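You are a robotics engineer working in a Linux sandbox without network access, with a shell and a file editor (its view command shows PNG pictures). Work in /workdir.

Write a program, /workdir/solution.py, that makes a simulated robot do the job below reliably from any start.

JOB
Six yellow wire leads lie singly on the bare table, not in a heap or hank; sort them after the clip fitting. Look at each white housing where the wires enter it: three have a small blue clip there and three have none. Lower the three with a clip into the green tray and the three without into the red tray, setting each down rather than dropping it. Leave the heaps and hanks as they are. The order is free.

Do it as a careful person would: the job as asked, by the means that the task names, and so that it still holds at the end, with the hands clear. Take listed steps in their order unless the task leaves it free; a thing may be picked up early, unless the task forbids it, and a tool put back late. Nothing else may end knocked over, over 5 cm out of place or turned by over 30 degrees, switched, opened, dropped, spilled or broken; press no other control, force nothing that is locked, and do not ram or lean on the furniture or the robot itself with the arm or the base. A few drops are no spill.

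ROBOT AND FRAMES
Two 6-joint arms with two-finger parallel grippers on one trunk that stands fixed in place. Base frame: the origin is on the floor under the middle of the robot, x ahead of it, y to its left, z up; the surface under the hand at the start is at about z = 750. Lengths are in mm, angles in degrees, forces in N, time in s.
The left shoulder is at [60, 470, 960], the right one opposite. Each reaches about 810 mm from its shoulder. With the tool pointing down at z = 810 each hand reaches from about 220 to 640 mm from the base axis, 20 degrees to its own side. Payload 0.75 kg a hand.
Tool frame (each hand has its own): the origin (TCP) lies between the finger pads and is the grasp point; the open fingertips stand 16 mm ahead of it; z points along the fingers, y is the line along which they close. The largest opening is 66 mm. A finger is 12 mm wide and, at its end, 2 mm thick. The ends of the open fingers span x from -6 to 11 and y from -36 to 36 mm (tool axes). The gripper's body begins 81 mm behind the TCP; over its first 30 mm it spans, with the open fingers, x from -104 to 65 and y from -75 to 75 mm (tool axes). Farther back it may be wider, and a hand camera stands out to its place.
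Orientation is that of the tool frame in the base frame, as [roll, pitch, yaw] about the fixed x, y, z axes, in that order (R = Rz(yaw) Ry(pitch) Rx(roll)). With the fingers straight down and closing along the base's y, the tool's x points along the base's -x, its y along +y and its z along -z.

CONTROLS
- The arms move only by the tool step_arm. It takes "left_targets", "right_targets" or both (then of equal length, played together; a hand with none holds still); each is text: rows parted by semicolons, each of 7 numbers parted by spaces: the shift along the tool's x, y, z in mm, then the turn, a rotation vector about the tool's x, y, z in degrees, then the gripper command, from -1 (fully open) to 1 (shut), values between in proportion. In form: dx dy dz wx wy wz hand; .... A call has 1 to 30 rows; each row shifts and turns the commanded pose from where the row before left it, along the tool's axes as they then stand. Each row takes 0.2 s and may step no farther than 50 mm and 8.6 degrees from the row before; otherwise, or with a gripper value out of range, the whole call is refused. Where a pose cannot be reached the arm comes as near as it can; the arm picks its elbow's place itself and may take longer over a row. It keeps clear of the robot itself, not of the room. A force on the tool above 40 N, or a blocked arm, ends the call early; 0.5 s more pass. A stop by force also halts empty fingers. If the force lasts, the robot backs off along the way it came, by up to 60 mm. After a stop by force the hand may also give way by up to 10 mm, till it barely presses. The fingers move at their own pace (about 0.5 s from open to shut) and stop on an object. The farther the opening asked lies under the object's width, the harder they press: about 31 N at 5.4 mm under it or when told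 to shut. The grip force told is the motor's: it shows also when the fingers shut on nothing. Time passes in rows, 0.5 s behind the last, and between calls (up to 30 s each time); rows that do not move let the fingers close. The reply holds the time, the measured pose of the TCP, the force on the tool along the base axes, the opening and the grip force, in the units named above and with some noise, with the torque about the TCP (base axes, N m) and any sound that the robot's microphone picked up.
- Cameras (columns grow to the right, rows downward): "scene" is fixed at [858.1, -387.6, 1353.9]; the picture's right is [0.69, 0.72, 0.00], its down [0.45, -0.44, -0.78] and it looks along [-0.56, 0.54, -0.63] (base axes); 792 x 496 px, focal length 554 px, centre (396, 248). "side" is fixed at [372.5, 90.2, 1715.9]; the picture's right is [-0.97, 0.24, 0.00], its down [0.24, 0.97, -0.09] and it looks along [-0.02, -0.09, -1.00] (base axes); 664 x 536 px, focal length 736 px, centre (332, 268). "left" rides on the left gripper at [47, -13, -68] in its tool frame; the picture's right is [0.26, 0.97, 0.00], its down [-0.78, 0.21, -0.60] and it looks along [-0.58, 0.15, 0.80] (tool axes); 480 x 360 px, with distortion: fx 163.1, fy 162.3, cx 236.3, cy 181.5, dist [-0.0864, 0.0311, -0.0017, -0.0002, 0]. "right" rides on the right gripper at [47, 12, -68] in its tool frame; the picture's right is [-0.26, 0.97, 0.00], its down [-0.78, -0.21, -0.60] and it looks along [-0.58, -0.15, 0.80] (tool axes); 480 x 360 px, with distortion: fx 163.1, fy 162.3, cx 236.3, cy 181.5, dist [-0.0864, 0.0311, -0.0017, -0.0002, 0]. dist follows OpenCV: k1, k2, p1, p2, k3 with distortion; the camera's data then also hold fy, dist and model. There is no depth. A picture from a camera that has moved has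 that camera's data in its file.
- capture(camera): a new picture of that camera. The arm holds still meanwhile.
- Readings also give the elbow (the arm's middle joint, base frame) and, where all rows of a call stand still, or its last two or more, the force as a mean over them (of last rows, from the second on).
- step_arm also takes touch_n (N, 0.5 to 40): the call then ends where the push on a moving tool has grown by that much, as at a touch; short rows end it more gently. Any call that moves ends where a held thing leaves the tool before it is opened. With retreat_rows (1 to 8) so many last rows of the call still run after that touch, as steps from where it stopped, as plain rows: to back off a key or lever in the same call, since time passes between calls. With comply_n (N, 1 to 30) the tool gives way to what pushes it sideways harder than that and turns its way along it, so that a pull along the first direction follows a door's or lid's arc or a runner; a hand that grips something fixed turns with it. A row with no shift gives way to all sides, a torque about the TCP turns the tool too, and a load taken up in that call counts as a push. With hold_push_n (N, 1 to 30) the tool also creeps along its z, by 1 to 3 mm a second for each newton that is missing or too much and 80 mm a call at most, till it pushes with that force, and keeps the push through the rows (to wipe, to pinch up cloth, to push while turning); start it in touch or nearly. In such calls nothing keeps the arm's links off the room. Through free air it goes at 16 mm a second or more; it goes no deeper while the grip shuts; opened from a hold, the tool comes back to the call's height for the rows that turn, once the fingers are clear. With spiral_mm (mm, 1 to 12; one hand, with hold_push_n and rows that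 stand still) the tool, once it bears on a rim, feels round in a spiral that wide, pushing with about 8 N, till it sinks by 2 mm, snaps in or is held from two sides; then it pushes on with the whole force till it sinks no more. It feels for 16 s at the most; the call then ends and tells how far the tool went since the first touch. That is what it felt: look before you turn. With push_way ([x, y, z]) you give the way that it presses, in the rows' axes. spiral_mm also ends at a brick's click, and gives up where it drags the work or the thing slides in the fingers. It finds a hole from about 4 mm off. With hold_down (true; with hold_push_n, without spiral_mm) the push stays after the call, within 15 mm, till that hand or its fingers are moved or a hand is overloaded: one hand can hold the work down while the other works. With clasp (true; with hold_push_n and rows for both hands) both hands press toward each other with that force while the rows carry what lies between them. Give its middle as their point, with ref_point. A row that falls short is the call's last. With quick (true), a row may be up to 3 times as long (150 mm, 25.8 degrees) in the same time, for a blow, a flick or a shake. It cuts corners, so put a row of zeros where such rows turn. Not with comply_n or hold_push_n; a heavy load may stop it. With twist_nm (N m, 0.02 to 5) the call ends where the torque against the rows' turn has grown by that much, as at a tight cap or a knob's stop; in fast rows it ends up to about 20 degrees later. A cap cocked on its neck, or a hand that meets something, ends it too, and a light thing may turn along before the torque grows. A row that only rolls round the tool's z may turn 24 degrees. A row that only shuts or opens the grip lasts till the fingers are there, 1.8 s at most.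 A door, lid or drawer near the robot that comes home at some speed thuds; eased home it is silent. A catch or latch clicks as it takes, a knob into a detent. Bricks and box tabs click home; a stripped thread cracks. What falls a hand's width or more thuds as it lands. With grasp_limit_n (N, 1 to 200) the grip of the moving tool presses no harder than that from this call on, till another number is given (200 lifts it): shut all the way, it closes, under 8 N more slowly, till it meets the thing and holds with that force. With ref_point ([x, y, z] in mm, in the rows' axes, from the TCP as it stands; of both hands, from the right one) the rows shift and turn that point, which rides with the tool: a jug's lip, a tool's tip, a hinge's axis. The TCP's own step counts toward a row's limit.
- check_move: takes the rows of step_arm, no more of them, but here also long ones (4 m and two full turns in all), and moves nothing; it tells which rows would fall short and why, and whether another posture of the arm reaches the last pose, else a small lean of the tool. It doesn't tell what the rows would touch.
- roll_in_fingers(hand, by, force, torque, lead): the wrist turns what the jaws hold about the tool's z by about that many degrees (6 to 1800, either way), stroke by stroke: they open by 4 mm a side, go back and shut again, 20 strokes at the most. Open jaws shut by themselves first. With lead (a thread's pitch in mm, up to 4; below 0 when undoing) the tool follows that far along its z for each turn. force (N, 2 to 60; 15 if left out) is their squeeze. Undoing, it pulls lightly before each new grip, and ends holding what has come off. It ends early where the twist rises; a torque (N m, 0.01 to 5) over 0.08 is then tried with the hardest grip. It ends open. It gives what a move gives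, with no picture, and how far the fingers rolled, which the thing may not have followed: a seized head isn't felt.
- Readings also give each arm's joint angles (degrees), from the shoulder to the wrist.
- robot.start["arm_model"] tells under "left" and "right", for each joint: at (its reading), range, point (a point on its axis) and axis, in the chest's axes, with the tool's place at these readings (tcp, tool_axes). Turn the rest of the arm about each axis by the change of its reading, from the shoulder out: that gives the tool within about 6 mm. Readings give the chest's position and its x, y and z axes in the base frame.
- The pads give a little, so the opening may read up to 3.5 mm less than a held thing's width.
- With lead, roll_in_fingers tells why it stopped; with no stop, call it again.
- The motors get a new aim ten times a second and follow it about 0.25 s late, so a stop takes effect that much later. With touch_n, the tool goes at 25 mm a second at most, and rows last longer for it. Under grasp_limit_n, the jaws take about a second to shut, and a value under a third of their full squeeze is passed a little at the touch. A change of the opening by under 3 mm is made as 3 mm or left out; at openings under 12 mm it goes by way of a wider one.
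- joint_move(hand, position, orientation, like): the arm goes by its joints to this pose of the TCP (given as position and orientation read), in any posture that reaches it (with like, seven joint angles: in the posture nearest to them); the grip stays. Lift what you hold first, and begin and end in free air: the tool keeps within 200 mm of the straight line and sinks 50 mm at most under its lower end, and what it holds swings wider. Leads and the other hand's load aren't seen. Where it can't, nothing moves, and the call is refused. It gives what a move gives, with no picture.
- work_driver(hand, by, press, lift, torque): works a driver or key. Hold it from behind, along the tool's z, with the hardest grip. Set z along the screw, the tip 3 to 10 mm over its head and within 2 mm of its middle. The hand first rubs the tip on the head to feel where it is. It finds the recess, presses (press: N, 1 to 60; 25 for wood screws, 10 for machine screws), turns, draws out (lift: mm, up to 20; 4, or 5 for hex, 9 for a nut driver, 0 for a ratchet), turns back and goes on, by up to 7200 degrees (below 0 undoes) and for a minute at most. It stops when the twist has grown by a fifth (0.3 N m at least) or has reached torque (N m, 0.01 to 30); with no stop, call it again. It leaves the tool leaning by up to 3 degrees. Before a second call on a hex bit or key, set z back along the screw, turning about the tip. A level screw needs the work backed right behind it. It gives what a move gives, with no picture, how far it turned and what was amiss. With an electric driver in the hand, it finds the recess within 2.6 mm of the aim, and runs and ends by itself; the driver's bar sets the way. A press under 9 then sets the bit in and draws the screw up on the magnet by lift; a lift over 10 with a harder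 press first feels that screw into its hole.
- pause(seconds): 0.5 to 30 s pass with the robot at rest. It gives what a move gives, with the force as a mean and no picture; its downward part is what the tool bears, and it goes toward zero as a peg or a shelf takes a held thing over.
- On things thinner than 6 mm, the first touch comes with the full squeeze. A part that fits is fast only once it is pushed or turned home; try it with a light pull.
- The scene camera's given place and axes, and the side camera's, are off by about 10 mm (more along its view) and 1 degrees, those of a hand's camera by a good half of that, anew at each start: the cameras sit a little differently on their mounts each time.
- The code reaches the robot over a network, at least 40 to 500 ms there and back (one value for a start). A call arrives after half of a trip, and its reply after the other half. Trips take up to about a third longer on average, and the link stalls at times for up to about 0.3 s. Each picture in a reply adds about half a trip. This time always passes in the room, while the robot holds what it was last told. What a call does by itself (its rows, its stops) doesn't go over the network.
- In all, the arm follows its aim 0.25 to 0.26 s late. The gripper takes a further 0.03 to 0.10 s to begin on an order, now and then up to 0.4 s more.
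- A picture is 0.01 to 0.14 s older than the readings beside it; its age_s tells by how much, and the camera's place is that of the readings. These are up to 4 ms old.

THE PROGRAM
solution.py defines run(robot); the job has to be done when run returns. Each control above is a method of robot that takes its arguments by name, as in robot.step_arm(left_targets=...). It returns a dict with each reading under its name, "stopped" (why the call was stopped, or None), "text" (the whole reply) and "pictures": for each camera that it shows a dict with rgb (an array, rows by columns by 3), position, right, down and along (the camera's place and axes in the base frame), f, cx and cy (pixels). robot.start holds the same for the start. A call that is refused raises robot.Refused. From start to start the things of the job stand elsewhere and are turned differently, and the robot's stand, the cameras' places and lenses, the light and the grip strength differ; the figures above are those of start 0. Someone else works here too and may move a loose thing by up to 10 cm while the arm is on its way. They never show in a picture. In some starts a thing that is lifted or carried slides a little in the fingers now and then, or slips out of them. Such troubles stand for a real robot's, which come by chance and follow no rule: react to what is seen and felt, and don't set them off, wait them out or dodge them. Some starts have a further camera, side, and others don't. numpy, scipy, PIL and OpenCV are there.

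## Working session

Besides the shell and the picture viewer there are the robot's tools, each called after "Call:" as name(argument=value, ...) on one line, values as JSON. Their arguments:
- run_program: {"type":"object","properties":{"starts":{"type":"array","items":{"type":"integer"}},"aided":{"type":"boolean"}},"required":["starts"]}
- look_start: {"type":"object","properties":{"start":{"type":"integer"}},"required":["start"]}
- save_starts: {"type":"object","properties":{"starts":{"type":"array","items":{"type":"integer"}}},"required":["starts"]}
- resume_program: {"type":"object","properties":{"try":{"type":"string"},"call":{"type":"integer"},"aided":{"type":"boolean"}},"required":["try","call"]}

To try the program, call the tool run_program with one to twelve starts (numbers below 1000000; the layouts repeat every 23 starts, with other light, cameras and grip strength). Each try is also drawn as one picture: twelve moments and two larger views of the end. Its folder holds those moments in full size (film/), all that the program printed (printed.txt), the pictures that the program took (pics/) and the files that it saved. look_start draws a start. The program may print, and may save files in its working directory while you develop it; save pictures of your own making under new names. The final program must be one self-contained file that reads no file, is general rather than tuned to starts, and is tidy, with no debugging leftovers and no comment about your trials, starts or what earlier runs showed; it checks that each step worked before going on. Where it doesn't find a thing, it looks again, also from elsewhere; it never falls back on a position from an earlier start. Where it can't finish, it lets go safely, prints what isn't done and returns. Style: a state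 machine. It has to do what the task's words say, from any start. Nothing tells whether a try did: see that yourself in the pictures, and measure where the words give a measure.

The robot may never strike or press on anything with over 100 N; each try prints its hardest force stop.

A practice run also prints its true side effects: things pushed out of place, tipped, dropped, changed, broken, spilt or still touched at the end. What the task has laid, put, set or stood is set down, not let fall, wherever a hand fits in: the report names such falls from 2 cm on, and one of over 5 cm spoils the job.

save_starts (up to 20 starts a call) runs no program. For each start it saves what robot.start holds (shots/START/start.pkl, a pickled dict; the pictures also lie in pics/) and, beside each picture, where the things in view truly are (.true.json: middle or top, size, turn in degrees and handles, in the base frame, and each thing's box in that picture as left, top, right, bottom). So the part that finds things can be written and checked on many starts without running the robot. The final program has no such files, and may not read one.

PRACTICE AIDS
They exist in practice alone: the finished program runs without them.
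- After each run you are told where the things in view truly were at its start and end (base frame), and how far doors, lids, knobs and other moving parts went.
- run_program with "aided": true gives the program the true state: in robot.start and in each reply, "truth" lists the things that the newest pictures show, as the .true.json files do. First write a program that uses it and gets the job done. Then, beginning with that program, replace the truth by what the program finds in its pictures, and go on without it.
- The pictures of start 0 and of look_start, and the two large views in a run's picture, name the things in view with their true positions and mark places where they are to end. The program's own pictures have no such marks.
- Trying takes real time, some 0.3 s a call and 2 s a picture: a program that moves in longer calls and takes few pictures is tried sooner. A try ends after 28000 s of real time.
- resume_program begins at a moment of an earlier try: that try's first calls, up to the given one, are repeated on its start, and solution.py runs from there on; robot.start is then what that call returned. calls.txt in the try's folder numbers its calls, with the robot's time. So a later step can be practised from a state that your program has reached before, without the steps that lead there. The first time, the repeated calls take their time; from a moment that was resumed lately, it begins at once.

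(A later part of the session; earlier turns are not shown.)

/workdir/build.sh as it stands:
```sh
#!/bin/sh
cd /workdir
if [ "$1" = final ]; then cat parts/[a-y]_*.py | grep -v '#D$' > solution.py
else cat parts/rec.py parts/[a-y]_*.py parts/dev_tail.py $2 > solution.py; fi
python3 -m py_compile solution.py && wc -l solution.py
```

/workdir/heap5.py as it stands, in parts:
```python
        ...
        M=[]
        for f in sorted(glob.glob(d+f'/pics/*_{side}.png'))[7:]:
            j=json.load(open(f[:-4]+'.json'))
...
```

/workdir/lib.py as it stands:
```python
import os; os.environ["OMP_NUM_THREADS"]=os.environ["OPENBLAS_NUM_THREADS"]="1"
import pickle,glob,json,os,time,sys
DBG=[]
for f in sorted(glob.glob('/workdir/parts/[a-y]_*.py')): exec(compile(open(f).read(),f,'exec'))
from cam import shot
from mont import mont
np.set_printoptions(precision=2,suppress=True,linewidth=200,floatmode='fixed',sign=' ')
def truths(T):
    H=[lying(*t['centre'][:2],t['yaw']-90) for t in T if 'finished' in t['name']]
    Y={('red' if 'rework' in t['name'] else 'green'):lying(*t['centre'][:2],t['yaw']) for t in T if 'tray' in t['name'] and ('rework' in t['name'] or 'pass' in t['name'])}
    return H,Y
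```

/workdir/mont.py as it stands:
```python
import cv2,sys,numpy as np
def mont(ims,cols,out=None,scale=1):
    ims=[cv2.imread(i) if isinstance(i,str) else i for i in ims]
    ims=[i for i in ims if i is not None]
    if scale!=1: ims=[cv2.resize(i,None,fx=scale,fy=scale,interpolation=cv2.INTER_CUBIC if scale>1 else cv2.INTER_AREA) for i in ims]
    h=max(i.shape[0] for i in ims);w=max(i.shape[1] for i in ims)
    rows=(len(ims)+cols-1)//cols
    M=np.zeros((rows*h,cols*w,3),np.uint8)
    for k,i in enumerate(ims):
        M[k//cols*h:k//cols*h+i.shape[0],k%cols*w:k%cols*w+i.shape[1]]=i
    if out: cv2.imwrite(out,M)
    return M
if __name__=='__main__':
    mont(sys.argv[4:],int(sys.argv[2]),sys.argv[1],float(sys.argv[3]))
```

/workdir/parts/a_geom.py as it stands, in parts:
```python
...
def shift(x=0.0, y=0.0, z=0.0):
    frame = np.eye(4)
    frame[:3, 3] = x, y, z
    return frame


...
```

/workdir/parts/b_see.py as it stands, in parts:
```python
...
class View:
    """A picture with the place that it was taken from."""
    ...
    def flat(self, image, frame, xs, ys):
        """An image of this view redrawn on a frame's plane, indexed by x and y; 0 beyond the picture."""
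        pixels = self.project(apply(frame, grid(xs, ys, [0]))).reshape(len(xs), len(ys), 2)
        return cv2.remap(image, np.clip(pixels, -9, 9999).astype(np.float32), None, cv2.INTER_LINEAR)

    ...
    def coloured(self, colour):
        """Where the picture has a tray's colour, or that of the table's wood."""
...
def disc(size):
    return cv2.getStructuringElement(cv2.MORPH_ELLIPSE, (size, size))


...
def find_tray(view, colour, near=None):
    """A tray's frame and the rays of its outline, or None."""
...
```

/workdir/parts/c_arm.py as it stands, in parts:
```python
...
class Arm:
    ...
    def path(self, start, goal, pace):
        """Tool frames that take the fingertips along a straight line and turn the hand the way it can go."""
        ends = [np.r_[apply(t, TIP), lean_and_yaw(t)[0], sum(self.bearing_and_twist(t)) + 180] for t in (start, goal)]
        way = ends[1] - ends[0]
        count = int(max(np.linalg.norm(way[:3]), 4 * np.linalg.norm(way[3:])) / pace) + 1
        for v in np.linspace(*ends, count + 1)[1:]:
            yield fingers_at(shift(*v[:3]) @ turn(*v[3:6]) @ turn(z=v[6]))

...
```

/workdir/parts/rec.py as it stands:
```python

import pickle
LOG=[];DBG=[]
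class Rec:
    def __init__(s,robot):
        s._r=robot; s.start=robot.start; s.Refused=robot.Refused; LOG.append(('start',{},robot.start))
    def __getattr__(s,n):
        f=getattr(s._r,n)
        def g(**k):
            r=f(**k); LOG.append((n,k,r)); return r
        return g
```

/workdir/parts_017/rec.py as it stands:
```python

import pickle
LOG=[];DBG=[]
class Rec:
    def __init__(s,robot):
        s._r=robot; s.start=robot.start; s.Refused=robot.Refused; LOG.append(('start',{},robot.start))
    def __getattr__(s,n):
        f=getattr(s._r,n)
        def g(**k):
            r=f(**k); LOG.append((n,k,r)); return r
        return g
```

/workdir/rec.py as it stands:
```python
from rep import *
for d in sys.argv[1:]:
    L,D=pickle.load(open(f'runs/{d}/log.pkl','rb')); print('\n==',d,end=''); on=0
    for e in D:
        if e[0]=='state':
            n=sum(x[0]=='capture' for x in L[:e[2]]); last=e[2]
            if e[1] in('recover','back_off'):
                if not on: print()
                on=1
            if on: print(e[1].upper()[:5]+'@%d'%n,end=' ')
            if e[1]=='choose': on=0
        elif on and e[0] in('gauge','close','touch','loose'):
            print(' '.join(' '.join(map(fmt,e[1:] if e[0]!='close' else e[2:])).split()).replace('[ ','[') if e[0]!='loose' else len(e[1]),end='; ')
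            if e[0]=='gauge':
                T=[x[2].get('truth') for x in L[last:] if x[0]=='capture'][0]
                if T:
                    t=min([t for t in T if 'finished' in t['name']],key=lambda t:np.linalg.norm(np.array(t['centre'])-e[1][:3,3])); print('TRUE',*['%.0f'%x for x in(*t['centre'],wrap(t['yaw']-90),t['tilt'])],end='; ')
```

```bash
cd /workdir && ./build.sh final && grep -n "DBG\|LOG\|pickle\|open(\|truth" solution.py; awk 'length>120{print FNR": "length}' solution.py; md5sum solution.py; cp solution.py final_v2.py; diff final_v1.py final_v2.py
```

```text
1305 solution.py
c4b3e76e9298cd8f33cb5e23a38e9333  solution.py
321a322,331
> def in_heap(view, frame, trays):
>     """Whether the table round a lead holds far more small, bright things than a few single leads would make."""
>     xs, ys = np.arange(-60, 130, 2), np.arange(-74, 75, 2)
>     busy = cv2.morphologyEx(view.flat(view.log[..., 2], frame, xs, ys), cv2.MORPH_TOPHAT, disc(11)).ravel() > 0.25
>     points = apply(frame, grid(xs, ys, [0]))
>     shown = view.shows(view.project(points))
>     table = np.all([outside(tray, TRAY, points) > 12 for tray in trays], axis=0)
>     return np.sum(busy & table & shown) > 0.13 * shown.sum()
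> 
> 
359c369
<     return [frame for frame in frames if trace_wires([view], frame, 70)[0] > CLEAR]
---
>     return [frame for frame in frames if trace_wires([view], frame, 70)[0] > CLEAR and not in_heap(view, frame, trays)]
766a777,780
>         self.perched = False    # it was let go on top of something in the tray
> 
> 
> FOOTPRINT = grid(np.linspace(-0.5, 0.5, 7), [-0.5, 0, 0.5], [0]) * HOUSING
772c786
<     between = apply(tool, TIP + grid([-8, 8], [-5, 0, 5], [0]))
---
>     between = apply(tool, TIP + FOOTPRINT)
779c793
<         depths += list(-outside(housing, HOUSING, low))
---
>         depths += list(-outside_hull(low[:, :2], apply(housing, FOOTPRINT)[:, :2]))
830c844
<     spread = 1.5 * (len(others) < EACH - 1)   # the first ones leave room between them
---
>     spread = 3 * (len(others) < EACH - 1)   # the first ones leave room between them
832,833c846,847
<     return cheapest([(spread * (24 - abs(aside)) + abs(tip) / 3 + abs(roll) + 2 * tilt, end, aside, tip, roll, tilt)
<                      for end, aside, tip, roll, tilt in options], judge)
---
>     return cheapest([(spread * max(21 - abs(aside), 0) + abs(tip) / 3 + abs(roll) + 2 * tilt,
>                       end, aside, tip, roll, tilt) for end, aside, tip, roll, tilt in options], judge)
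865a880
>         self.stacked = {"red": [], "green": []}  # those of them that lie on top of another
944a960,962
>     def seen_in(self, view, colour):
>         return housings_in(view, self.trays[colour]) + self.stacked[colour]
> 
1020c1038
<         """Looks at the whole lead from above, to see how its wires run."""
---
>         """Looks at the whole lead from above, to see that it lies singly and how its wires run."""
1029a1048,1049
>                 if in_heap(view, lead.frame, self.trays.values()):
>                     break
1141a1162
>         lead.perched = felt > 5
1153c1174
<                 seen = housings_in(view, self.trays[lead.colour])
---
>                 seen = self.seen_in(view, lead.colour)
1216c1237,1238
<             seen = unexplained(loose_housings(view, lead.frame, distance - 130, self.trays.values()), self.others(), 25)
---
>             seen = loose_housings(view, lead.frame, distance - 130, self.trays.values())
>             seen = unexplained(seen, self.others() + self.passed, 25)
1220c1242
<                 lead.frame, lead.eye = nearest, view.frame[:3, 3]
---
>                 lead.frame, lead.eye, lead.perched = nearest, view.frame[:3, 3], False
1221a1244,1247
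>         if lead.perched and any(apart(lead.berth, berth) < 2 * HOUSING[1] for berth in self.sorted[lead.colour]):
>             # It is nowhere else, so it lies on its neighbour, and the two show as one.
>             self.stacked[lead.colour].append(lead.berth)
>             self.sorted[lead.colour].append(lead.berth)
1229a1256,1259
>         if any(in_heap(view, lead.frame, self.trays.values()) for view in views):
>             self.trouble("that lead belongs to a heap")
>             self.passed.append(lead.frame)
>             return self.choose
1249c1279
<                     most = max(most, housings_in(view, self.trays[colour]), key=len)
---
>                     most = max(most, self.seen_in(view, colour), key=len)
1252c1282
<             self.sorted[colour] = most
---
>             self.sorted[colour] = most[:EACH]
```

Call:
run_program(starts=[112,113,114,115,116,117,118,119,120,121,122,131])

```text
start 112: the program ran to its end; ended at 578 s after 341 calls; force stops 0; side effects: none; picture: runs/029_start112/film.png
truly, at the start (base frame, mm): finished wire lead middle [350.0, 132.0, 754.0], turned 0.0 degrees; pass tray middle [559.0, 144.0, 763.0], turned 24.0 degrees; finished wire lead middle [350.0, -88.0, 754.0], turned 0.0 degrees; rework tray middle [453.0, -77.0, 763.0], turned -90.0 degrees; finished wire lead middle [290.0, 132.0, 754.0], turned 0.0 degrees; finished wire lead middle [290.0, -88.0, 754.0], turned 0.0 degrees; finished wire lead middle [230.0, 132.0, 754.0], turned 0.0 degrees; finished wire lead middle [230.0, -88.0, 754.0], turned 0.0 degrees; flexible wire lead middle [525.0, 310.0, 783.0], turned 122.0 degrees; flexible wire lead middle [551.0, 310.0, 775.0], turned 135.0 degrees; banded lead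 hank middle [561.0, 342.0, 769.0], turned -90.0 degrees; checker power switch middle [538.0, 3.0, 791.0], turned to -12.0 degrees (shut -12.0, open 12.0); checker test key middle [538.0, -35.0, 794.0], slid to -0.0 (shut 0.0, open 3.0); clip checker middle [565.0, -35.0, 778.0], turned -90.0 degrees; parts scale tare button middle [439.0, -314.0, 769.0], slid to -0.0 (shut 0.0, open 2.0); retainer clip middle [590.0, 410.0, 752.0], turned -80.0 degrees
truly, at the end (base frame, mm): finished wire lead middle [503.0, 122.0, 758.0], turned 125.0 degrees; pass tray middle [558.0, 146.0, 763.0], turned 23.0 degrees; finished wire lead middle [452.0, -142.0, 758.0], turned 176.0 degrees; rework tray middle [454.0, -77.0, 763.0], turned -90.0 degrees; finished wire lead middle [512.0, 100.0, 758.0], turned 116.0 degrees; finished wire lead middle [474.0, -141.0, 758.0], turned 179.0 degrees; finished wire lead middle [492.0, 153.0, 759.0], turned 110.0 degrees; finished wire lead middle [428.0, -139.0, 758.0], turned 180.0 degrees; parts scale tare button middle [439.0, -314.0, 769.0], slid to -0.0 (shut 0.0, open 2.0); flexible wire lead middle [525.0, 310.0, 783.0], turned 122.0 degrees; banded lead hank middle [561.0, 342.0, 769.0], turned -90.0 degrees; flexible wire lead middle [551.0, 310.0, 775.0], turned 135.0 degrees; parts scale middle [525.0, -259.0, 759.0], turned -90.0 degrees; retainer clip middle [564.0, 463.0, 756.0], turned -124.0 degrees; retainer clip middle [576.0, 477.0, 771.0], turned 53.0 degrees; retainer clip middle [590.0, 410.0, 752.0], turned -80.0 degrees
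truly, parts that move: checker power switch turns from -12 (shut) to 12 (open) degrees: -12 at the start, -12 to -12 on the way, -12 at the end; checker test key slides from 0 (shut) to 3 (open) mm: -0 at the start, -0 to -0 on the way, -0 at the end; parts scale tare button slides from 0 (shut) to 2 (open) mm: -0 at the start, -0 to -0 on the way, -0 at the end
Trying again: the lead doesn't lie well in its tray
Trying again: a close look didn't show the housing
Trying again: a close look didn't show the housing
Trying again: a close look didn't show the housing
Trying again: a close look didn't show the housing
Done: three leads with a clip lie in the green tray, three without in the red one.

start 113: the program ran to its end; ended at 398 s after 243 calls; force stops 0; side effects: none; picture: runs/029_start113/film.png
truly, at the start (base frame, mm): finished wire lead middle [450.0, 182.0, 754.0], turned 0.0 degrees; pass tray middle [568.0, 209.0, 763.0], turned -152.0 degrees; finished wire lead middle [450.0, -38.0, 754.0], turned 0.0 degrees; rework tray middle [553.0, -27.0, 763.0], turned -90.0 degrees; finished wire lead middle [390.0, 182.0, 754.0], turned 0.0 degrees; finished wire lead middle [390.0, -38.0, 754.0], turned 0.0 degrees; finished wire lead middle [330.0, 182.0, 754.0], turned 0.0 degrees; finished wire lead middle [330.0, -38.0, 754.0], turned 0.0 degrees; flexible wire lead middle [625.0, 360.0, 783.0], turned 122.0 degrees; banded lead hank middle [661.0, 392.0, 769.0], turned -90.0 degrees; flexible wire lead middle [651.0, 360.0, 775.0], turned 135.0 degrees; checker test key middle [638.0, 15.0, 794.0], slid to -0.0 (shut 0.0, open 3.0); parts scale tare button middle [539.0, -264.0, 769.0], slid to -0.0 (shut 0.0, open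 2.0); checker power switch middle [638.0, 53.0, 791.0], turned to -12.0 degrees (shut -12.0, open 12.0); parts scale middle [625.0, -209.0, 759.0], turned -90.0 degrees; clip checker middle [665.0, 15.0, 778.0], turned -90.0 degrees
truly, at the end (base frame, mm): finished wire lead middle [516.0, 179.0, 758.0], turned 124.0 degrees; pass tray middle [571.0, 209.0, 763.0], turned -152.0 degrees; finished wire lead middle [551.0, -87.0, 759.0], turned 180.0 degrees; rework tray middle [548.0, -25.0, 763.0], turned -89.0 degrees; finished wire lead middle [526.0, 160.0, 758.0], turned 117.0 degrees; finished wire lead middle [572.0, -86.0, 758.0], turned 171.0 degrees; finished wire lead middle [506.0, 198.0, 758.0], turned 115.0 degrees; finished wire lead middle [528.0, -87.0, 758.0], turned -174.0 degrees; parts scale tare button middle [539.0, -264.0, 769.0], slid to -0.0 (shut 0.0, open 2.0); flexible wire lead middle [625.0, 360.0, 783.0], turned 122.0 degrees; banded lead hank middle [661.0, 392.0, 769.0], turned -90.0 degrees; parts scale middle [625.0, -209.0, 759.0], turned -90.0 degrees; flexible wire lead middle [651.0, 360.0, 775.0], turned 135.0 degrees
truly, parts that move: checker test key slides from 0 (shut) to 3 (open) mm: -0 at the start, -0 to -0 on the way, -0 at the end; parts scale tare button slides from 0 (shut) to 2 (open) mm: -0 at the start, -0 to -0 on the way, -0 at the end; checker power switch turns from -12 (shut) to 12 (open) degrees: -12 at the start, -12 to -12 on the way, -12 at the end
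Done: three leads with a clip lie in the green tray, three without in the red one.

start 114: the program ran to its end; ended at 415 s after 237 calls; force stops 0; side effects: none; picture: runs/029_start114/film.png
truly, at the start (base frame, mm): finished wire lead middle [400.0, 132.0, 754.0], turned 0.0 degrees; pass tray middle [499.0, 143.0, 763.0], turned -122.0 degrees; finished wire lead middle [400.0, -88.0, 754.0], turned 0.0 degrees; rework tray middle [503.0, -77.0, 763.0], turned -90.0 degrees; finished wire lead middle [340.0, 132.0, 754.0], turned 0.0 degrees; finished wire lead middle [340.0, -88.0, 754.0], turned 0.0 degrees; finished wire lead middle [280.0, 132.0, 754.0], turned 0.0 degrees; finished wire lead middle [280.0, -88.0, 754.0], turned 0.0 degrees; flexible wire lead middle [575.0, 310.0, 783.0], turned 122.0 degrees; flexible wire lead middle [601.0, 310.0, 775.0], turned 135.0 degrees; banded lead hank middle [611.0, 342.0, 769.0], turned -90.0 degrees; checker power switch middle [588.0, 3.0, 791.0], turned to -12.0 degrees (shut -12.0, open 12.0); checker test key middle [588.0, -35.0, 794.0], slid to -0.0 (shut 0.0, open 3.0); clip checker middle [615.0, -35.0, 778.0], turned -90.0 degrees; retainer clip middle [640.0, 410.0, 752.0], turned -80.0 degrees; parts scale tare button middle [489.0, -314.0, 769.0], slid to -0.0 (shut 0.0, open 2.0)
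truly, at the end (base frame, mm): finished wire lead middle [530.0, 195.0, 758.0], turned -19.0 degrees; pass tray middle [501.0, 142.0, 763.0], turned -122.0 degrees; finished wire lead middle [507.0, -139.0, 758.0], turned 179.0 degrees; rework tray middle [505.0, -75.0, 763.0], turned -89.0 degrees; finished wire lead middle [551.0, 183.0, 758.0], turned -42.0 degrees; finished wire lead middle [529.0, -138.0, 758.0], turned 180.0 degrees; finished wire lead middle [511.0, 206.0, 758.0], turned -25.0 degrees; finished wire lead middle [486.0, -137.0, 758.0], turned -176.0 degrees; parts scale tare button middle [489.0, -314.0, 769.0], slid to -0.0 (shut 0.0, open 2.0); flexible wire lead middle [575.0, 310.0, 783.0], turned 122.0 degrees; banded lead hank middle [611.0, 342.0, 769.0], turned -90.0 degrees; parts scale middle [575.0, -259.0, 759.0], turned -90.0 degrees; flexible wire lead middle [601.0, 310.0, 775.0], turned 135.0 degrees; retainer clip middle [574.0, 482.0, 752.0], turned 170.0 degrees; retainer clip middle [583.0, 487.0, 762.0], turned -78.0 degrees; retainer clip middle [588.0, 474.0, 760.0], turned 62.0 degrees
truly, parts that move: checker power switch turns from -12 (shut) to 12 (open) degrees: -12 at the start, -12 to -12 on the way, -12 at the end; checker test key slides from 0 (shut) to 3 (open) mm: -0 at the start, -0 to -0 on the way, -0 at the end; parts scale tare button slides from 0 (shut) to 2 (open) mm: -0 at the start, -0 to -0 on the way, -0 at the end
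Done: three leads with a clip lie in the green tray, three without in the red one.

start 115: the program ran to its end; ended at 446 s after 238 calls; force stops 0; side effects: none; picture: runs/029_start115/film.png
truly, at the start (base frame, mm): finished wire lead middle [450.0, 132.0, 754.0], turned 0.0 degrees; pass tray middle [565.0, 148.0, 763.0], turned -95.0 degrees; finished wire lead middle [450.0, -88.0, 754.0], turned 0.0 degrees; rework tray middle [553.0, -77.0, 763.0], turned -90.0 degrees; finished wire lead middle [390.0, 132.0, 754.0], turned 0.0 degrees; finished wire lead middle [390.0, -88.0, 754.0], turned 0.0 degrees; finished wire lead middle [330.0, 132.0, 754.0], turned 0.0 degrees; finished wire lead middle [330.0, -88.0, 754.0], turned 0.0 degrees
truly, at the end (base frame, mm): finished wire lead middle [562.0, 208.0, 758.0], turned 9.0 degrees; pass tray middle [564.0, 148.0, 763.0], turned -95.0 degrees; finished wire lead middle [551.0, -139.0, 758.0], turned 178.0 degrees; rework tray middle [550.0, -77.0, 763.0], turned -91.0 degrees; finished wire lead middle [538.0, 212.0, 758.0], turned -1.0 degrees; finished wire lead middle [580.0, -137.0, 758.0], turned -175.0 degrees; finished wire lead middle [590.0, 208.0, 758.0], turned -7.0 degrees; finished wire lead middle [527.0, -137.0, 758.0], turned -178.0 degrees; parts scale tare button middle [539.0, -314.0, 769.0], slid to -0.0 (shut 0.0, open 2.0); flexible wire lead middle [625.0, 309.0, 783.0], turned 122.0 degrees; banded lead hank middle [661.0, 342.0, 769.0], turned -90.0 degrees; parts scale middle [625.0, -259.0, 759.0], turned -90.0 degrees; flexible wire lead middle [651.0, 310.0, 775.0], turned 135.0 degrees; retainer clip middle [624.0, 482.0, 752.0],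 turned 170.0 degrees; retainer clip middle [633.0, 487.0, 762.0], turned -78.0 degrees; retainer clip middle [625.0, 504.0, 762.0], turned 101.0 degrees
truly, parts that move: parts scale tare button slides from 0 (shut) to 2 (open) mm: -0 at the start, -0 to -0 on the way, -0 at the end; checker power switch turns from -12 (shut) to 12 (open) degrees: -12 at the start, -12 to -12 on the way, -12 at the end; checker test key slides from 0 (shut) to 3 (open) mm: -0 at the start, -0 to -0 on the way, -0 at the end
Done: three leads with a clip lie in the green tray, three without in the red one.

start 116: the program ran to its end; ended at 446 s after 235 calls; force stops 0; side effects: none; picture: runs/029_start116/film.png
truly, at the start (base frame, mm): finished wire lead middle [400.0, 132.0, 754.0], turned 0.0 degrees; pass tray middle [518.0, 126.0, 763.0], turned 34.0 degrees; finished wire lead middle [400.0, -88.0, 754.0], turned 0.0 degrees; rework tray middle [475.0, -72.0, 763.0], turned 83.0 degrees; finished wire lead middle [340.0, 132.0, 754.0], turned 0.0 degrees; finished wire lead middle [340.0, -88.0, 754.0], turned 0.0 degrees; finished wire lead middle [280.0, 132.0, 754.0], turned 0.0 degrees; finished wire lead middle [280.0, -88.0, 754.0], turned 0.0 degrees; retainer clip middle [280.0, 122.0, 755.0], turned 0.0 degrees; parts scale tare button middle [489.0, -314.0, 769.0], slid to -0.0 (shut 0.0, open 2.0); checker test key middle [588.0, -35.0, 794.0], slid to -0.0 (shut 0.0, open 3.0); checker power switch middle [588.0, 3.0, 791.0], turned to -12.0 degrees (shut -12.0, open 12.0); parts scale middle [575.0, -259.0, 759.0], turned -90.0 degrees; clip checker middle [615.0, -35.0, 778.0], turned -90.0 degrees
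truly, at the end (base frame, mm): finished wire lead middle [464.0, 92.0, 759.0], turned 134.0 degrees; pass tray middle [517.0, 126.0, 763.0], turned 34.0 degrees; finished wire lead middle [467.0, -136.0, 758.0], turned 171.0 degrees; rework tray middle [476.0, -72.0, 763.0], turned 83.0 degrees; finished wire lead middle [456.0, 105.0, 758.0], turned 112.0 degrees; finished wire lead middle [490.0, -138.0, 758.0], turned 170.0 degrees; finished wire lead middle [477.0, 74.0, 758.0], turned 128.0 degrees; finished wire lead middle [446.0, -133.0, 758.0], turned 176.0 degrees; parts scale tare button middle [489.0, -314.0, 769.0], slid to -0.0 (shut 0.0, open 2.0); flexible wire lead middle [575.0, 310.0, 783.0], turned 122.0 degrees; banded lead hank middle [611.0, 342.0, 769.0], turned -90.0 degrees; parts scale middle [575.0, -259.0, 759.0], turned -90.0 degrees; flexible wire lead middle [601.0, 310.0, 775.0], turned 135.0 degrees; retainer clip middle [471.0, 99.0, 760.0], turned 134.0 degrees; retainer clip middle [640.0, 410.0, 752.0], turned -80.0 degrees
truly, parts that move: parts scale tare button slides from 0 (shut) to 2 (open) mm: -0 at the start, -0 to -0 on the way, -0 at the end; checker test key slides from 0 (shut) to 3 (open) mm: -0 at the start, -0 to -0 on the way, -0 at the end; checker power switch turns from -12 (shut) to 12 (open) degrees: -12 at the start, -12 to -12 on the way, -12 at the end
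Done: three leads with a clip lie in the green tray, three without in the red one.

start 117: the program ran to its end; ended at 398 s after 238 calls; force stops 0; side effects: none; picture: runs/029_start117/film.png
truly, at the start (base frame, mm): finished wire lead middle [400.0, 82.0, 754.0], turned 0.0 degrees; pass tray middle [584.0, 100.0, 763.0], turned -134.0 degrees; finished wire lead middle [400.0, -138.0, 754.0], turned 0.0 degrees; rework tray middle [503.0, -127.0, 763.0], turned -90.0 degrees; finished wire lead middle [340.0, 82.0, 754.0], turned 0.0 degrees; finished wire lead middle [340.0, -138.0, 754.0], turned 0.0 degrees; finished wire lead middle [280.0, 82.0, 754.0], turned 0.0 degrees; finished wire lead middle [280.0, -138.0, 754.0], turned 0.0 degrees; checker test key middle [588.0, -85.0, 794.0], slid to -0.0 (shut 0.0, open 3.0); checker power switch middle [588.0, -47.0, 791.0], turned to -12.0 degrees (shut -12.0, open 12.0); parts scale tare button middle [489.0, -364.0, 769.0], slid to -0.0 (shut 0.0, open 2.0); flexible wire lead middle [575.0, 260.0, 783.0], turned 122.0 degrees; clip checker middle [615.0, -85.0, 778.0], turned -90.0 degrees; parts scale middle [575.0, -309.0, 759.0], turned -90.0 degrees; flexible wire lead middle [601.0, 260.0, 775.0], turned 135.0 degrees; banded lead hank middle [611.0, 292.0, 769.0], turned -90.0 degrees
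truly, at the end (base frame, mm): finished wire lead middle [552.0, 44.0, 758.0], turned 145.0 degrees; pass tray middle [576.0, 106.0, 763.0], turned -135.0 degrees; finished wire lead middle [506.0, -188.0, 758.0], turned 178.0 degrees; rework tray middle [502.0, -126.0, 763.0], turned -90.0 degrees; finished wire lead middle [632.0, 135.0, 758.0], turned -55.0 degrees; finished wire lead middle [526.0, -187.0, 758.0], turned 171.0 degrees; finished wire lead middle [527.0, 69.0, 758.0], turned 133.0 degrees; finished wire lead middle [482.0, -190.0, 758.0], turned -177.0 degrees; parts scale tare button middle [489.0, -364.0, 769.0], slid to -0.0 (shut 0.0, open 2.0); flexible wire lead middle [575.0, 260.0, 783.0], turned 122.0 degrees; banded lead hank middle [611.0, 292.0, 769.0], turned -90.0 degrees; parts scale middle [575.0, -309.0, 759.0], turned -90.0 degrees; flexible wire lead middle [601.0, 260.0, 775.0], turned 135.0 degrees; retainer clip middle [630.0, 364.0, 754.0], turned 90.0 degrees; retainer clip middle [640.0, 360.0, 752.0], turned -80.0 degrees; checker test key middle [588.0, -85.0, 794.0], slid to -0.0 (shut 0.0, open 3.0)
truly, parts that move: checker test key slides from 0 (shut) to 3 (open) mm: -0 at the start, -0 to -0 on the way, -0 at the end; checker power switch turns from -12 (shut) to 12 (open) degrees: -12 at the start, -12 to -12 on the way, -12 at the end; parts scale tare button slides from 0 (shut) to 2 (open) mm: -0 at the start, -0 to -0 on the way, -0 at the end
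Done: three leads with a clip lie in the green tray, three without in the red one.

start 118: the program ran to its end; ended at 457 s after 241 calls; force stops 0; side effects: none; picture: runs/029_start118/film.png
truly, at the start (base frame, mm): finished wire lead middle [400.0, 132.0, 754.0], turned 0.0 degrees; pass tray middle [518.0, 139.0, 763.0], turned -148.0 degrees; finished wire lead middle [400.0, -88.0, 754.0], turned 0.0 degrees; rework tray middle [503.0, -77.0, 763.0], turned -90.0 degrees; finished wire lead middle [340.0, 132.0, 754.0], turned 0.0 degrees; finished wire lead middle [340.0, -88.0, 754.0], turned 0.0 degrees; finished wire lead middle [280.0, 132.0, 754.0], turned 0.0 degrees; finished wire lead middle [280.0, -88.0, 754.0], turned 0.0 degrees; flexible wire lead middle [575.0, 310.0, 783.0], turned 122.0 degrees; flexible wire lead middle [601.0, 310.0, 775.0], turned 135.0 degrees; banded lead hank middle [611.0, 342.0, 769.0], turned -90.0 degrees; checker test key middle [588.0, -35.0, 794.0], slid to -0.0 (shut 0.0, open 3.0); checker power switch middle [588.0, 3.0, 791.0], turned to -12.0 degrees (shut -12.0, open 12.0); parts scale tare button middle [489.0, -314.0, 769.0], slid to -0.0 (shut 0.0, open 2.0); clip checker middle [615.0, -35.0, 778.0], turned -90.0 degrees; parts scale middle [575.0, -259.0, 759.0], turned -90.0 degrees
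truly, at the end (base frame, mm): finished wire lead middle [567.0, 172.0, 759.0], turned -48.0 degrees; pass tray middle [519.0, 136.0, 763.0], turned -146.0 degrees; finished wire lead middle [506.0, -139.0, 758.0], turned 176.0 degrees; rework tray middle [509.0, -75.0, 763.0], turned -90.0 degrees; finished wire lead middle [554.0, 195.0, 759.0], turned -50.0 degrees; finished wire lead middle [531.0, -135.0, 758.0], turned 178.0 degrees; finished wire lead middle [477.0, 86.0, 758.0], turned 125.0 degrees; finished wire lead middle [481.0, -135.0, 758.0], turned 178.0 degrees; parts scale tare button middle [489.0, -314.0, 769.0], slid to -0.0 (shut 0.0, open 2.0); flexible wire lead middle [575.0, 310.0, 783.0], turned 122.0 degrees; banded lead hank middle [611.0, 342.0, 769.0], turned -90.0 degrees; parts scale middle [575.0, -259.0, 759.0], turned -90.0 degrees; flexible wire lead middle [601.0, 310.0, 775.0], turned 135.0 degrees; retainer clip middle [640.0, 410.0, 752.0], turned -80.0 degrees
truly, parts that move: checker test key slides from 0 (shut) to 3 (open) mm: -0 at the start, -0 to -0 on the way, -0 at the end; checker power switch turns from -12 (shut) to 12 (open) degrees: -12 at the start, -12 to -12 on the way, -12 at the end; parts scale tare button slides from 0 (shut) to 2 (open) mm: -0 at the start, -0 to -0 on the way, -0 at the end
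Done: three leads with a clip lie in the green tray, three without in the red one.

start 119: the program ran to its end; ended at 404 s after 240 calls; force stops 0; side effects: none; picture: runs/029_start119/film.png
truly, at the start (base frame, mm): finished wire lead middle [350.0, 132.0, 754.0], turned 0.0 degrees; pass tray middle [481.0, 141.0, 763.0], turned 169.0 degrees; finished wire lead middle [350.0, -88.0, 754.0], turned 0.0 degrees; rework tray middle [420.0, -61.0, 763.0], turned -97.0 degrees; finished wire lead middle [290.0, 132.0, 754.0], turned 0.0 degrees; finished wire lead middle [290.0, -88.0, 754.0], turned 0.0 degrees; finished wire lead middle [230.0, 132.0, 754.0], turned 0.0 degrees; finished wire lead middle [230.0, -88.0, 754.0], turned 0.0 degrees; flexible wire lead middle [525.0, 310.0, 783.0], turned 122.0 degrees; flexible wire lead middle [551.0, 310.0, 775.0], turned 135.0 degrees; banded lead hank middle [561.0, 342.0, 769.0], turned -90.0 degrees; checker power switch middle [538.0, 3.0, 791.0], turned to -12.0 degrees (shut -12.0, open 12.0); parts scale tare button middle [439.0, -314.0, 769.0], slid to -0.0 (shut 0.0, open 2.0); checker test key middle [538.0, -35.0, 794.0], slid to -0.0 (shut 0.0, open 3.0); parts scale middle [525.0, -259.0, 759.0], turned -90.0 degrees; clip checker middle [565.0, -35.0, 778.0], turned -90.0 degrees
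truly, at the end (base frame, mm): finished wire lead middle [425.0, 155.0, 759.0], turned 90.0 degrees; pass tray middle [481.0, 143.0, 763.0], turned 169.0 degrees; finished wire lead middle [406.0, -116.0, 759.0], turned 171.0 degrees; rework tray middle [417.0, -59.0, 763.0], turned -98.0 degrees; finished wire lead middle [418.0, 134.0, 758.0], turned 80.0 degrees; finished wire lead middle [427.0, -123.0, 758.0], turned 170.0 degrees; finished wire lead middle [430.0, 184.0, 759.0], turned 75.0 degrees; finished wire lead middle [383.0, -115.0, 758.0], turned 175.0 degrees; parts scale tare button middle [439.0, -314.0, 769.0], slid to -0.0 (shut 0.0, open 2.0); flexible wire lead middle [525.0, 310.0, 783.0], turned 122.0 degrees; banded lead hank middle [561.0, 342.0, 769.0], turned -90.0 degrees; flexible wire lead middle [551.0, 310.0, 775.0], turned 135.0 degrees; parts scale middle [525.0, -259.0, 759.0], turned -90.0 degrees; retainer clip middle [549.0, 486.0, 765.0], turned -82.0 degrees; retainer clip middle [561.0, 473.0, 761.0], turned -169.0 degrees; retainer clip middle [564.0, 463.0, 756.0], turned -124.0 degrees
truly, parts that move: checker power switch turns from -12 (shut) to 12 (open) degrees: -12 at the start, -12 to -12 on the way, -12 at the end; parts scale tare button slides from 0 (shut) to 2 (open) mm: -0 at the start, -0 to -0 on the way, -0 at the end; checker test key slides from 0 (shut) to 3 (open) mm: -0 at the start, -0 to -0 on the way, -0 at the end
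Done: three leads with a clip lie in the green tray, three without in the red one.

start 120: the program ran to its end; ended at 433 s after 253 calls; force stops 0; side effects: none; picture: runs/029_start120/film.png
truly, at the start (base frame, mm): finished wire lead middle [450.0, 182.0, 754.0], turned 0.0 degrees; pass tray middle [598.0, 155.0, 763.0], turned 177.0 degrees; finished wire lead middle [450.0, -38.0, 754.0], turned 0.0 degrees; rework tray middle [538.0, -4.0, 763.0], turned -86.0 degrees; finished wire lead middle [390.0, 182.0, 754.0], turned 0.0 degrees; finished wire lead middle [390.0, -38.0, 754.0], turned 0.0 degrees; finished wire lead middle [330.0, 182.0, 754.0], turned 0.0 degrees; finished wire lead middle [330.0, -38.0, 754.0], turned 0.0 degrees; retainer clip middle [330.0, 172.0, 755.0], turned 0.0 degrees; parts scale tare button middle [539.0, -264.0, 769.0], slid to -0.0 (shut 0.0, open 2.0); checker test key middle [638.0, 15.0, 794.0], slid to -0.0 (shut 0.0, open 3.0); checker power switch middle [638.0, 53.0, 791.0], turned to -12.0 degrees (shut -12.0, open 12.0); parts scale middle [625.0, -209.0, 759.0], turned -90.0 degrees; clip checker middle [665.0, 15.0, 778.0], turned -90.0 degrees
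truly, at the end (base frame, mm): finished wire lead middle [536.0, 159.0, 758.0], turned 95.0 degrees; pass tray middle [596.0, 156.0, 763.0], turned 177.0 degrees; finished wire lead middle [539.0, -65.0, 758.0], turned -171.0 degrees; rework tray middle [522.0, -5.0, 763.0], turned -84.0 degrees; finished wire lead middle [539.0, 179.0, 758.0], turned 85.0 degrees; finished wire lead middle [557.0, -64.0, 758.0], turned 180.0 degrees; finished wire lead middle [536.0, 135.0, 759.0], turned 96.0 degrees; finished wire lead middle [508.0, -66.0, 762.0], turned -170.0 degrees; parts scale tare button middle [539.0, -264.0, 769.0], slid to -0.0 (shut 0.0, open 2.0); flexible wire lead middle [625.0, 360.0, 783.0], turned 122.0 degrees; banded lead hank middle [661.0, 392.0, 769.0], turned -90.0 degrees; flexible wire lead middle [651.0, 360.0, 775.0], turned 135.0 degrees; parts scale middle [625.0, -209.0, 759.0], turned -90.0 degrees
truly, parts that move: parts scale tare button slides from 0 (shut) to 2 (open) mm: -0 at the start, -0 to -0 on the way, -0 at the end; checker test key slides from 0 (shut) to 3 (open) mm: -0 at the start, -0 to -0 on the way, -0 at the end; checker power switch turns from -12 (shut) to 12 (open) degrees: -12 at the start, -12 to -12 on the way, -12 at the end
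Trying again: the lead doesn't lie well in its tray
Done: three leads with a clip lie in the green tray, three without in the red one.

start 121: the program ran to its end; ended at 479 s after 244 calls; force stops 0; side effects: none; picture: runs/029_start121/film.png
truly, at the start (base frame, mm): finished wire lead middle [400.0, 132.0, 754.0], turned 0.0 degrees; pass tray middle [518.0, 125.0, 763.0], turned 172.0 degrees; finished wire lead middle [400.0, -88.0, 754.0], turned 0.0 degrees; rework tray middle [503.0, -77.0, 763.0], turned -90.0 degrees; finished wire lead middle [340.0, 132.0, 754.0], turned 0.0 degrees; finished wire lead middle [340.0, -88.0, 754.0], turned 0.0 degrees; finished wire lead middle [280.0, 132.0, 754.0], turned 0.0 degrees; finished wire lead middle [280.0, -88.0, 754.0], turned 0.0 degrees; flexible wire lead middle [575.0, 310.0, 783.0], turned 122.0 degrees; flexible wire lead middle [601.0, 310.0, 775.0], turned 135.0 degrees; checker power switch middle [588.0, 3.0, 791.0], turned to -12.0 degrees (shut -12.0, open 12.0); banded lead hank middle [611.0, 342.0, 769.0], turned -90.0 degrees; checker test key middle [588.0, -35.0, 794.0], slid to -0.0 (shut 0.0, open 3.0); clip checker middle [615.0, -35.0, 778.0], turned -90.0 degrees; parts scale tare button middle [489.0, -314.0, 769.0], slid to -0.0 (shut 0.0, open 2.0)
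truly, at the end (base frame, mm): finished wire lead middle [458.0, 126.0, 759.0], turned 94.0 degrees; pass tray middle [519.0, 123.0, 763.0], turned 172.0 degrees; finished wire lead middle [501.0, -132.0, 759.0], turned -179.0 degrees; rework tray middle [502.0, -72.0, 763.0], turned -89.0 degrees; finished wire lead middle [464.0, 148.0, 758.0], turned 71.0 degrees; finished wire lead middle [525.0, -132.0, 758.0], turned -180.0 degrees; finished wire lead middle [456.0, 103.0, 758.0], turned 90.0 degrees; finished wire lead middle [479.0, -136.0, 758.0], turned -176.0 degrees; parts scale tare button middle [489.0, -314.0, 769.0], slid to -0.0 (shut 0.0, open 2.0); flexible wire lead middle [575.0, 310.0, 783.0], turned 122.0 degrees; banded lead hank middle [611.0, 342.0, 769.0], turned -90.0 degrees; flexible wire lead middle [601.0, 310.0, 775.0], turned 135.0 degrees; parts scale middle [575.0, -259.0, 759.0], turned -90.0 degrees
truly, parts that move: checker power switch turns from -12 (shut) to 12 (open) degrees: -12 at the start, -12 to -12 on the way, -12 at the end; checker test key slides from 0 (shut) to 3 (open) mm: -0 at the start, -0 to -0 on the way, -0 at the end; parts scale tare button slides from 0 (shut) to 2 (open) mm: -0 at the start, -0 to -0 on the way, -0 at the end
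Done: three leads with a clip lie in the green tray, three without in the red one.

start 122: the program ran to its end; ended at 404 s after 248 calls; force stops 0; side effects: none; picture: runs/029_start122/film.png
truly, at the start (base frame, mm): finished wire lead middle [450.0, 132.0, 754.0], turned 0.0 degrees; pass tray middle [581.0, 134.0, 763.0], turned -47.0 degrees; finished wire lead middle [450.0, -88.0, 754.0], turned 0.0 degrees; rework tray middle [553.0, -77.0, 763.0], turned -90.0 degrees; finished wire lead middle [390.0, 132.0, 754.0], turned 0.0 degrees; finished wire lead middle [390.0, -88.0, 754.0], turned 0.0 degrees; finished wire lead middle [330.0, 132.0, 754.0], turned 0.0 degrees; finished wire lead middle [330.0, -88.0, 754.0], turned 0.0 degrees; flexible wire lead middle [625.0, 310.0, 783.0], turned 122.0 degrees; banded lead hank middle [661.0, 342.0, 769.0], turned -90.0 degrees; flexible wire lead middle [651.0, 310.0, 775.0], turned 135.0 degrees; checker power switch middle [638.0, 3.0, 791.0], turned to -12.0 degrees (shut -12.0, open 12.0); retainer clip middle [638.0, 474.0, 760.0], turned 62.0 degrees; retainer clip middle [680.0, 414.0, 754.0], turned 90.0 degrees; retainer clip middle [624.0, 482.0, 752.0], turned 170.0 degrees; retainer clip middle [643.0, 478.0, 764.0], turned -26.0 degrees
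truly, at the end (base frame, mm): finished wire lead middle [544.0, 185.0, 758.0], turned 47.0 degrees; pass tray middle [580.0, 137.0, 763.0], turned -47.0 degrees; finished wire lead middle [547.0, -139.0, 758.0], turned 177.0 degrees; rework tray middle [550.0, -76.0, 763.0], turned -91.0 degrees; finished wire lead middle [521.0, 168.0, 758.0], turned 39.0 degrees; finished wire lead middle [569.0, -139.0, 758.0], turned 179.0 degrees; finished wire lead middle [563.0, 201.0, 758.0], turned 33.0 degrees; finished wire lead middle [526.0, -139.0, 758.0], turned -178.0 degrees; parts scale tare button middle [539.0, -314.0, 769.0], slid to -0.0 (shut 0.0, open 2.0); flexible wire lead middle [625.0, 310.0, 783.0], turned 122.0 degrees; banded lead hank middle [661.0, 342.0, 769.0], turned -90.0 degrees; parts scale middle [625.0, -259.0, 759.0], turned -90.0 degrees; flexible wire lead middle [651.0, 310.0, 775.0], turned 135.0 degrees; retainer clip middle [624.0, 482.0, 752.0], turned 170.0 degrees; retainer clip middle [638.0, 474.0, 760.0], turned 62.0 degrees
truly, parts that move: checker power switch turns from -12 (shut) to 12 (open) degrees: -12 at the start, -12 to -12 on the way, -12 at the end; parts scale tare button slides from 0 (shut) to 2 (open) mm: -0 at the start, -0 to -0 on the way, -0 at the end; checker test key slides from 0 (shut) to 3 (open) mm: -0 at the start, -0 to -0 on the way, -0 at the end
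Done: three leads with a clip lie in the green tray, three without in the red one.

start 131: the program ran to its end; ended at 411 s after 235 calls; force stops 0; side effects: none; picture: runs/029_start131/film.png
truly, at the start (base frame, mm): finished wire lead middle [350.0, 82.0, 754.0], turned 0.0 degrees; pass tray middle [512.0, 91.0, 763.0], turned 180.0 degrees; finished wire lead middle [350.0, -138.0, 754.0], turned 0.0 degrees; rework tray middle [453.0, -127.0, 763.0], turned -90.0 degrees; finished wire lead middle [290.0, 82.0, 754.0], turned 0.0 degrees; finished wire lead middle [290.0, -138.0, 754.0], turned 0.0 degrees; finished wire lead middle [230.0, 82.0, 754.0], turned 0.0 degrees; finished wire lead middle [230.0, -138.0, 754.0], turned 0.0 degrees; checker test key middle [538.0, -85.0, 794.0], slid to -0.0 (shut 0.0, open 3.0); checker power switch middle [538.0, -47.0, 791.0], turned to -12.0 degrees (shut -12.0, open 12.0); flexible wire lead middle [525.0, 260.0, 783.0], turned 122.0 degrees; flexible wire lead middle [551.0, 260.0, 775.0], turned 135.0 degrees; clip checker middle [565.0, -85.0, 778.0], turned -90.0 degrees; banded lead hank middle [561.0, 292.0, 769.0], turned -90.0 degrees; parts scale tare button middle [439.0, -364.0, 769.0], slid to -0.0 (shut 0.0, open 2.0); parts scale middle [525.0, -309.0, 759.0], turned -90.0 degrees
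truly, at the end (base frame, mm): finished wire lead middle [452.0, 83.0, 758.0], turned 104.0 degrees; pass tray middle [513.0, 89.0, 763.0], turned -179.0 degrees; finished wire lead middle [449.0, -64.0, 760.0], turned 10.0 degrees; rework tray middle [451.0, -126.0, 763.0], turned -91.0 degrees; finished wire lead middle [452.0, 57.0, 758.0], turned 96.0 degrees; finished wire lead middle [475.0, -64.0, 758.0], turned -13.0 degrees; finished wire lead middle [452.0, 105.0, 758.0], turned 87.0 degrees; finished wire lead middle [440.0, -187.0, 758.0], turned -171.0 degrees; parts scale tare button middle [439.0, -364.0, 769.0], slid to -0.0 (shut 0.0, open 2.0); flexible wire lead middle [525.0, 260.0, 783.0], turned 122.0 degrees; banded lead hank middle [561.0, 292.0, 769.0], turned -90.0 degrees; parts scale middle [525.0, -309.0, 759.0], turned -90.0 degrees; flexible wire lead middle [551.0, 260.0, 775.0], turned 135.0 degrees; checker test key middle [538.0, -85.0, 794.0], slid to -0.0 (shut 0.0, open 3.0); checker power switch middle [538.0, -47.0, 791.0], turned to -12.0 degrees (shut -12.0, open 12.0); terminal lock middle [626.0, 216.0, 751.0], turned -82.0 degrees
truly, parts that move: checker test key slides from 0 (shut) to 3 (open) mm: -0 at the start, -0 to -0 on the way, -0 at the end; checker power switch turns from -12 (shut) to 12 (open) degrees: -12 at the start, -12 to -12 on the way, -12 at the end; parts scale tare button slides from 0 (shut) to 2 (open) mm: -0 at the start, -0 to -0 on the way, -0 at the end
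Done: three leads with a clip lie in the green tray, three without in the red one.
```

```bash
cd /workdir && cat > ends.py <<'EOF'
from lib import *
ims=[]
for d in [d for p in sys.argv[1:] for d in sorted(glob.glob('runs/'+p+'*'))]:
    for side,c in(('left','green'),('right','red')):
        f=sorted(glob.glob(d+f'/pics/*_{side}.png'))[-1]
        j=json.load(open(f[:-4]+'.json')); j['rgb']=cv2.imread(f)[...,::-1]; v=View(j)
        t=find_tray(v,c,v.frame)
        im=v.flat(v.rgb,t[0]@shift(z=10),np.arange(-100,100,.8),np.arange(-52,52,.8)).astype(np.uint8)[...,::-1].copy() if t else cv2.resize(cv2.imread(f),(130,250))
        cv2.putText(im,d.split('start')[1],(2,14),0,.5,(0,255,255),1); ims.append(im)
mont(ims,12,'v/m.png',1)
EOF
python3 ends.py 029; for s in 112 120; do ls runs/029_start$s/pics | grep png | tr '\n' ' ' | sed 's/.png//g; s/_left/L/g; s/_right/R/g'; echo; done
```

```text
000L 000R 000_scene 000_side 004_scene 006L 009L 011L 014L 016L 018L 022R 025R 027R 030R 032R 034R 037R 041R 051R 059R 075R 078R 082R 092R 100R 115R 117R 121R 132R 139R 156R 159L 163L 172L 180L 194L 196L 199L 208L 215L 230L 232L 236L 244L 251L 266L 268L 270L 272L 275L 277L 280L 282L 284L 286L 289L 292L 294L 296L 299L 301L 303L 305L 309L 311L 313L 315L 318L 320L 323L 325L 328L 330L 332L 334L 338L 340L 342L 344L 346_scene 347_side 350L 353R 355R 357R 359R 362R 365L 367L 369L 371L 375L 378L 380L 383R 
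000L 000R 000_scene 000_side 004_scene 006L 009L 011L 014L 016L 018L 022R 025R 027R 030R 032R 034R 038R 042R 053R 061R 079R 081R 085R 096R 103R 118R 120R 124R 134R 141R 157R 161L 164L 173L 180L 194L 198L 201L 210L 218L 233L 236L 239L 248L 255L 270L 273L 275L 277L 279L 282L 285L 288L 291R 
```

View /workdir/v/m.png

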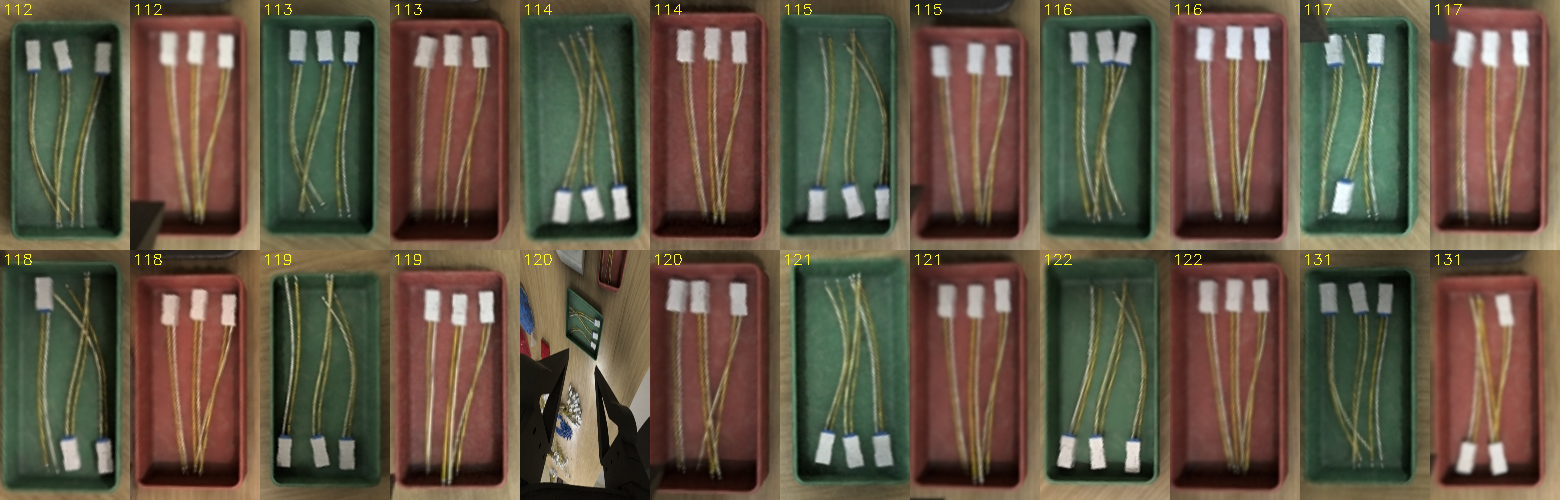

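```bash
cd /workdir && cat > crop.py <<'EOF'
from lib import *
ims=[]
for a in sys.argv[1:]:
    d,ns=a.split(':')
    for n in ns.split(','):
        f=glob.glob(f'runs/{d}/pics/{int(n):03d}_*.png')[0] if n[0]!='-' else sorted(glob.glob(f'runs/{d}/pics/*_left.png'))[int(n)]
        j=json.load(open(f[:-4]+'.json')); im=cv2.imread(f); j['rgb']=im[...,::-1]; v=View(j)
        lab,_=ndimage.label(cv2.morphologyEx(v.coloured('red' if 'right' in f else 'green').astype(np.uint8),cv2.MORPH_CLOSE,disc(9))); k=np.bincount(lab.ravel())[1:].argmax()+1
        p=np.argwhere(lab==k); c=(p.min(0)+p.max(0))/2; s=int(np.ptp(p,axis=0).max()*1.1)
        im=cv2.resize(cv2.getRectSubPix(im,(s,s),tuple(c[::-1])),(320,320),interpolation=cv2.INTER_CUBIC)
        cv2.putText(im,d.split('start')[1]+':'+os.path.basename(f)[:3],(2,16),0,.6,(0,255,255),2); ims.append(im)
mont(ims,min(5,len(ims)),'v/m.png',1)
EOF
python3 crop.py 029_start119:-1,-2 029_start120:270,273,275,277,279,282,285,288 029_start112:266,268,270,272,275,277,280,282,284,286; python3 - <<'EOF'
import cv2,glob
im=cv2.imread(sorted(glob.glob('/workdir/runs/029_start119/film/*'))[-1]); print(im.shape); cv2.imwrite('/workdir/v/a.png',im)
EOF
```

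```text
(400, 640, 3)
```

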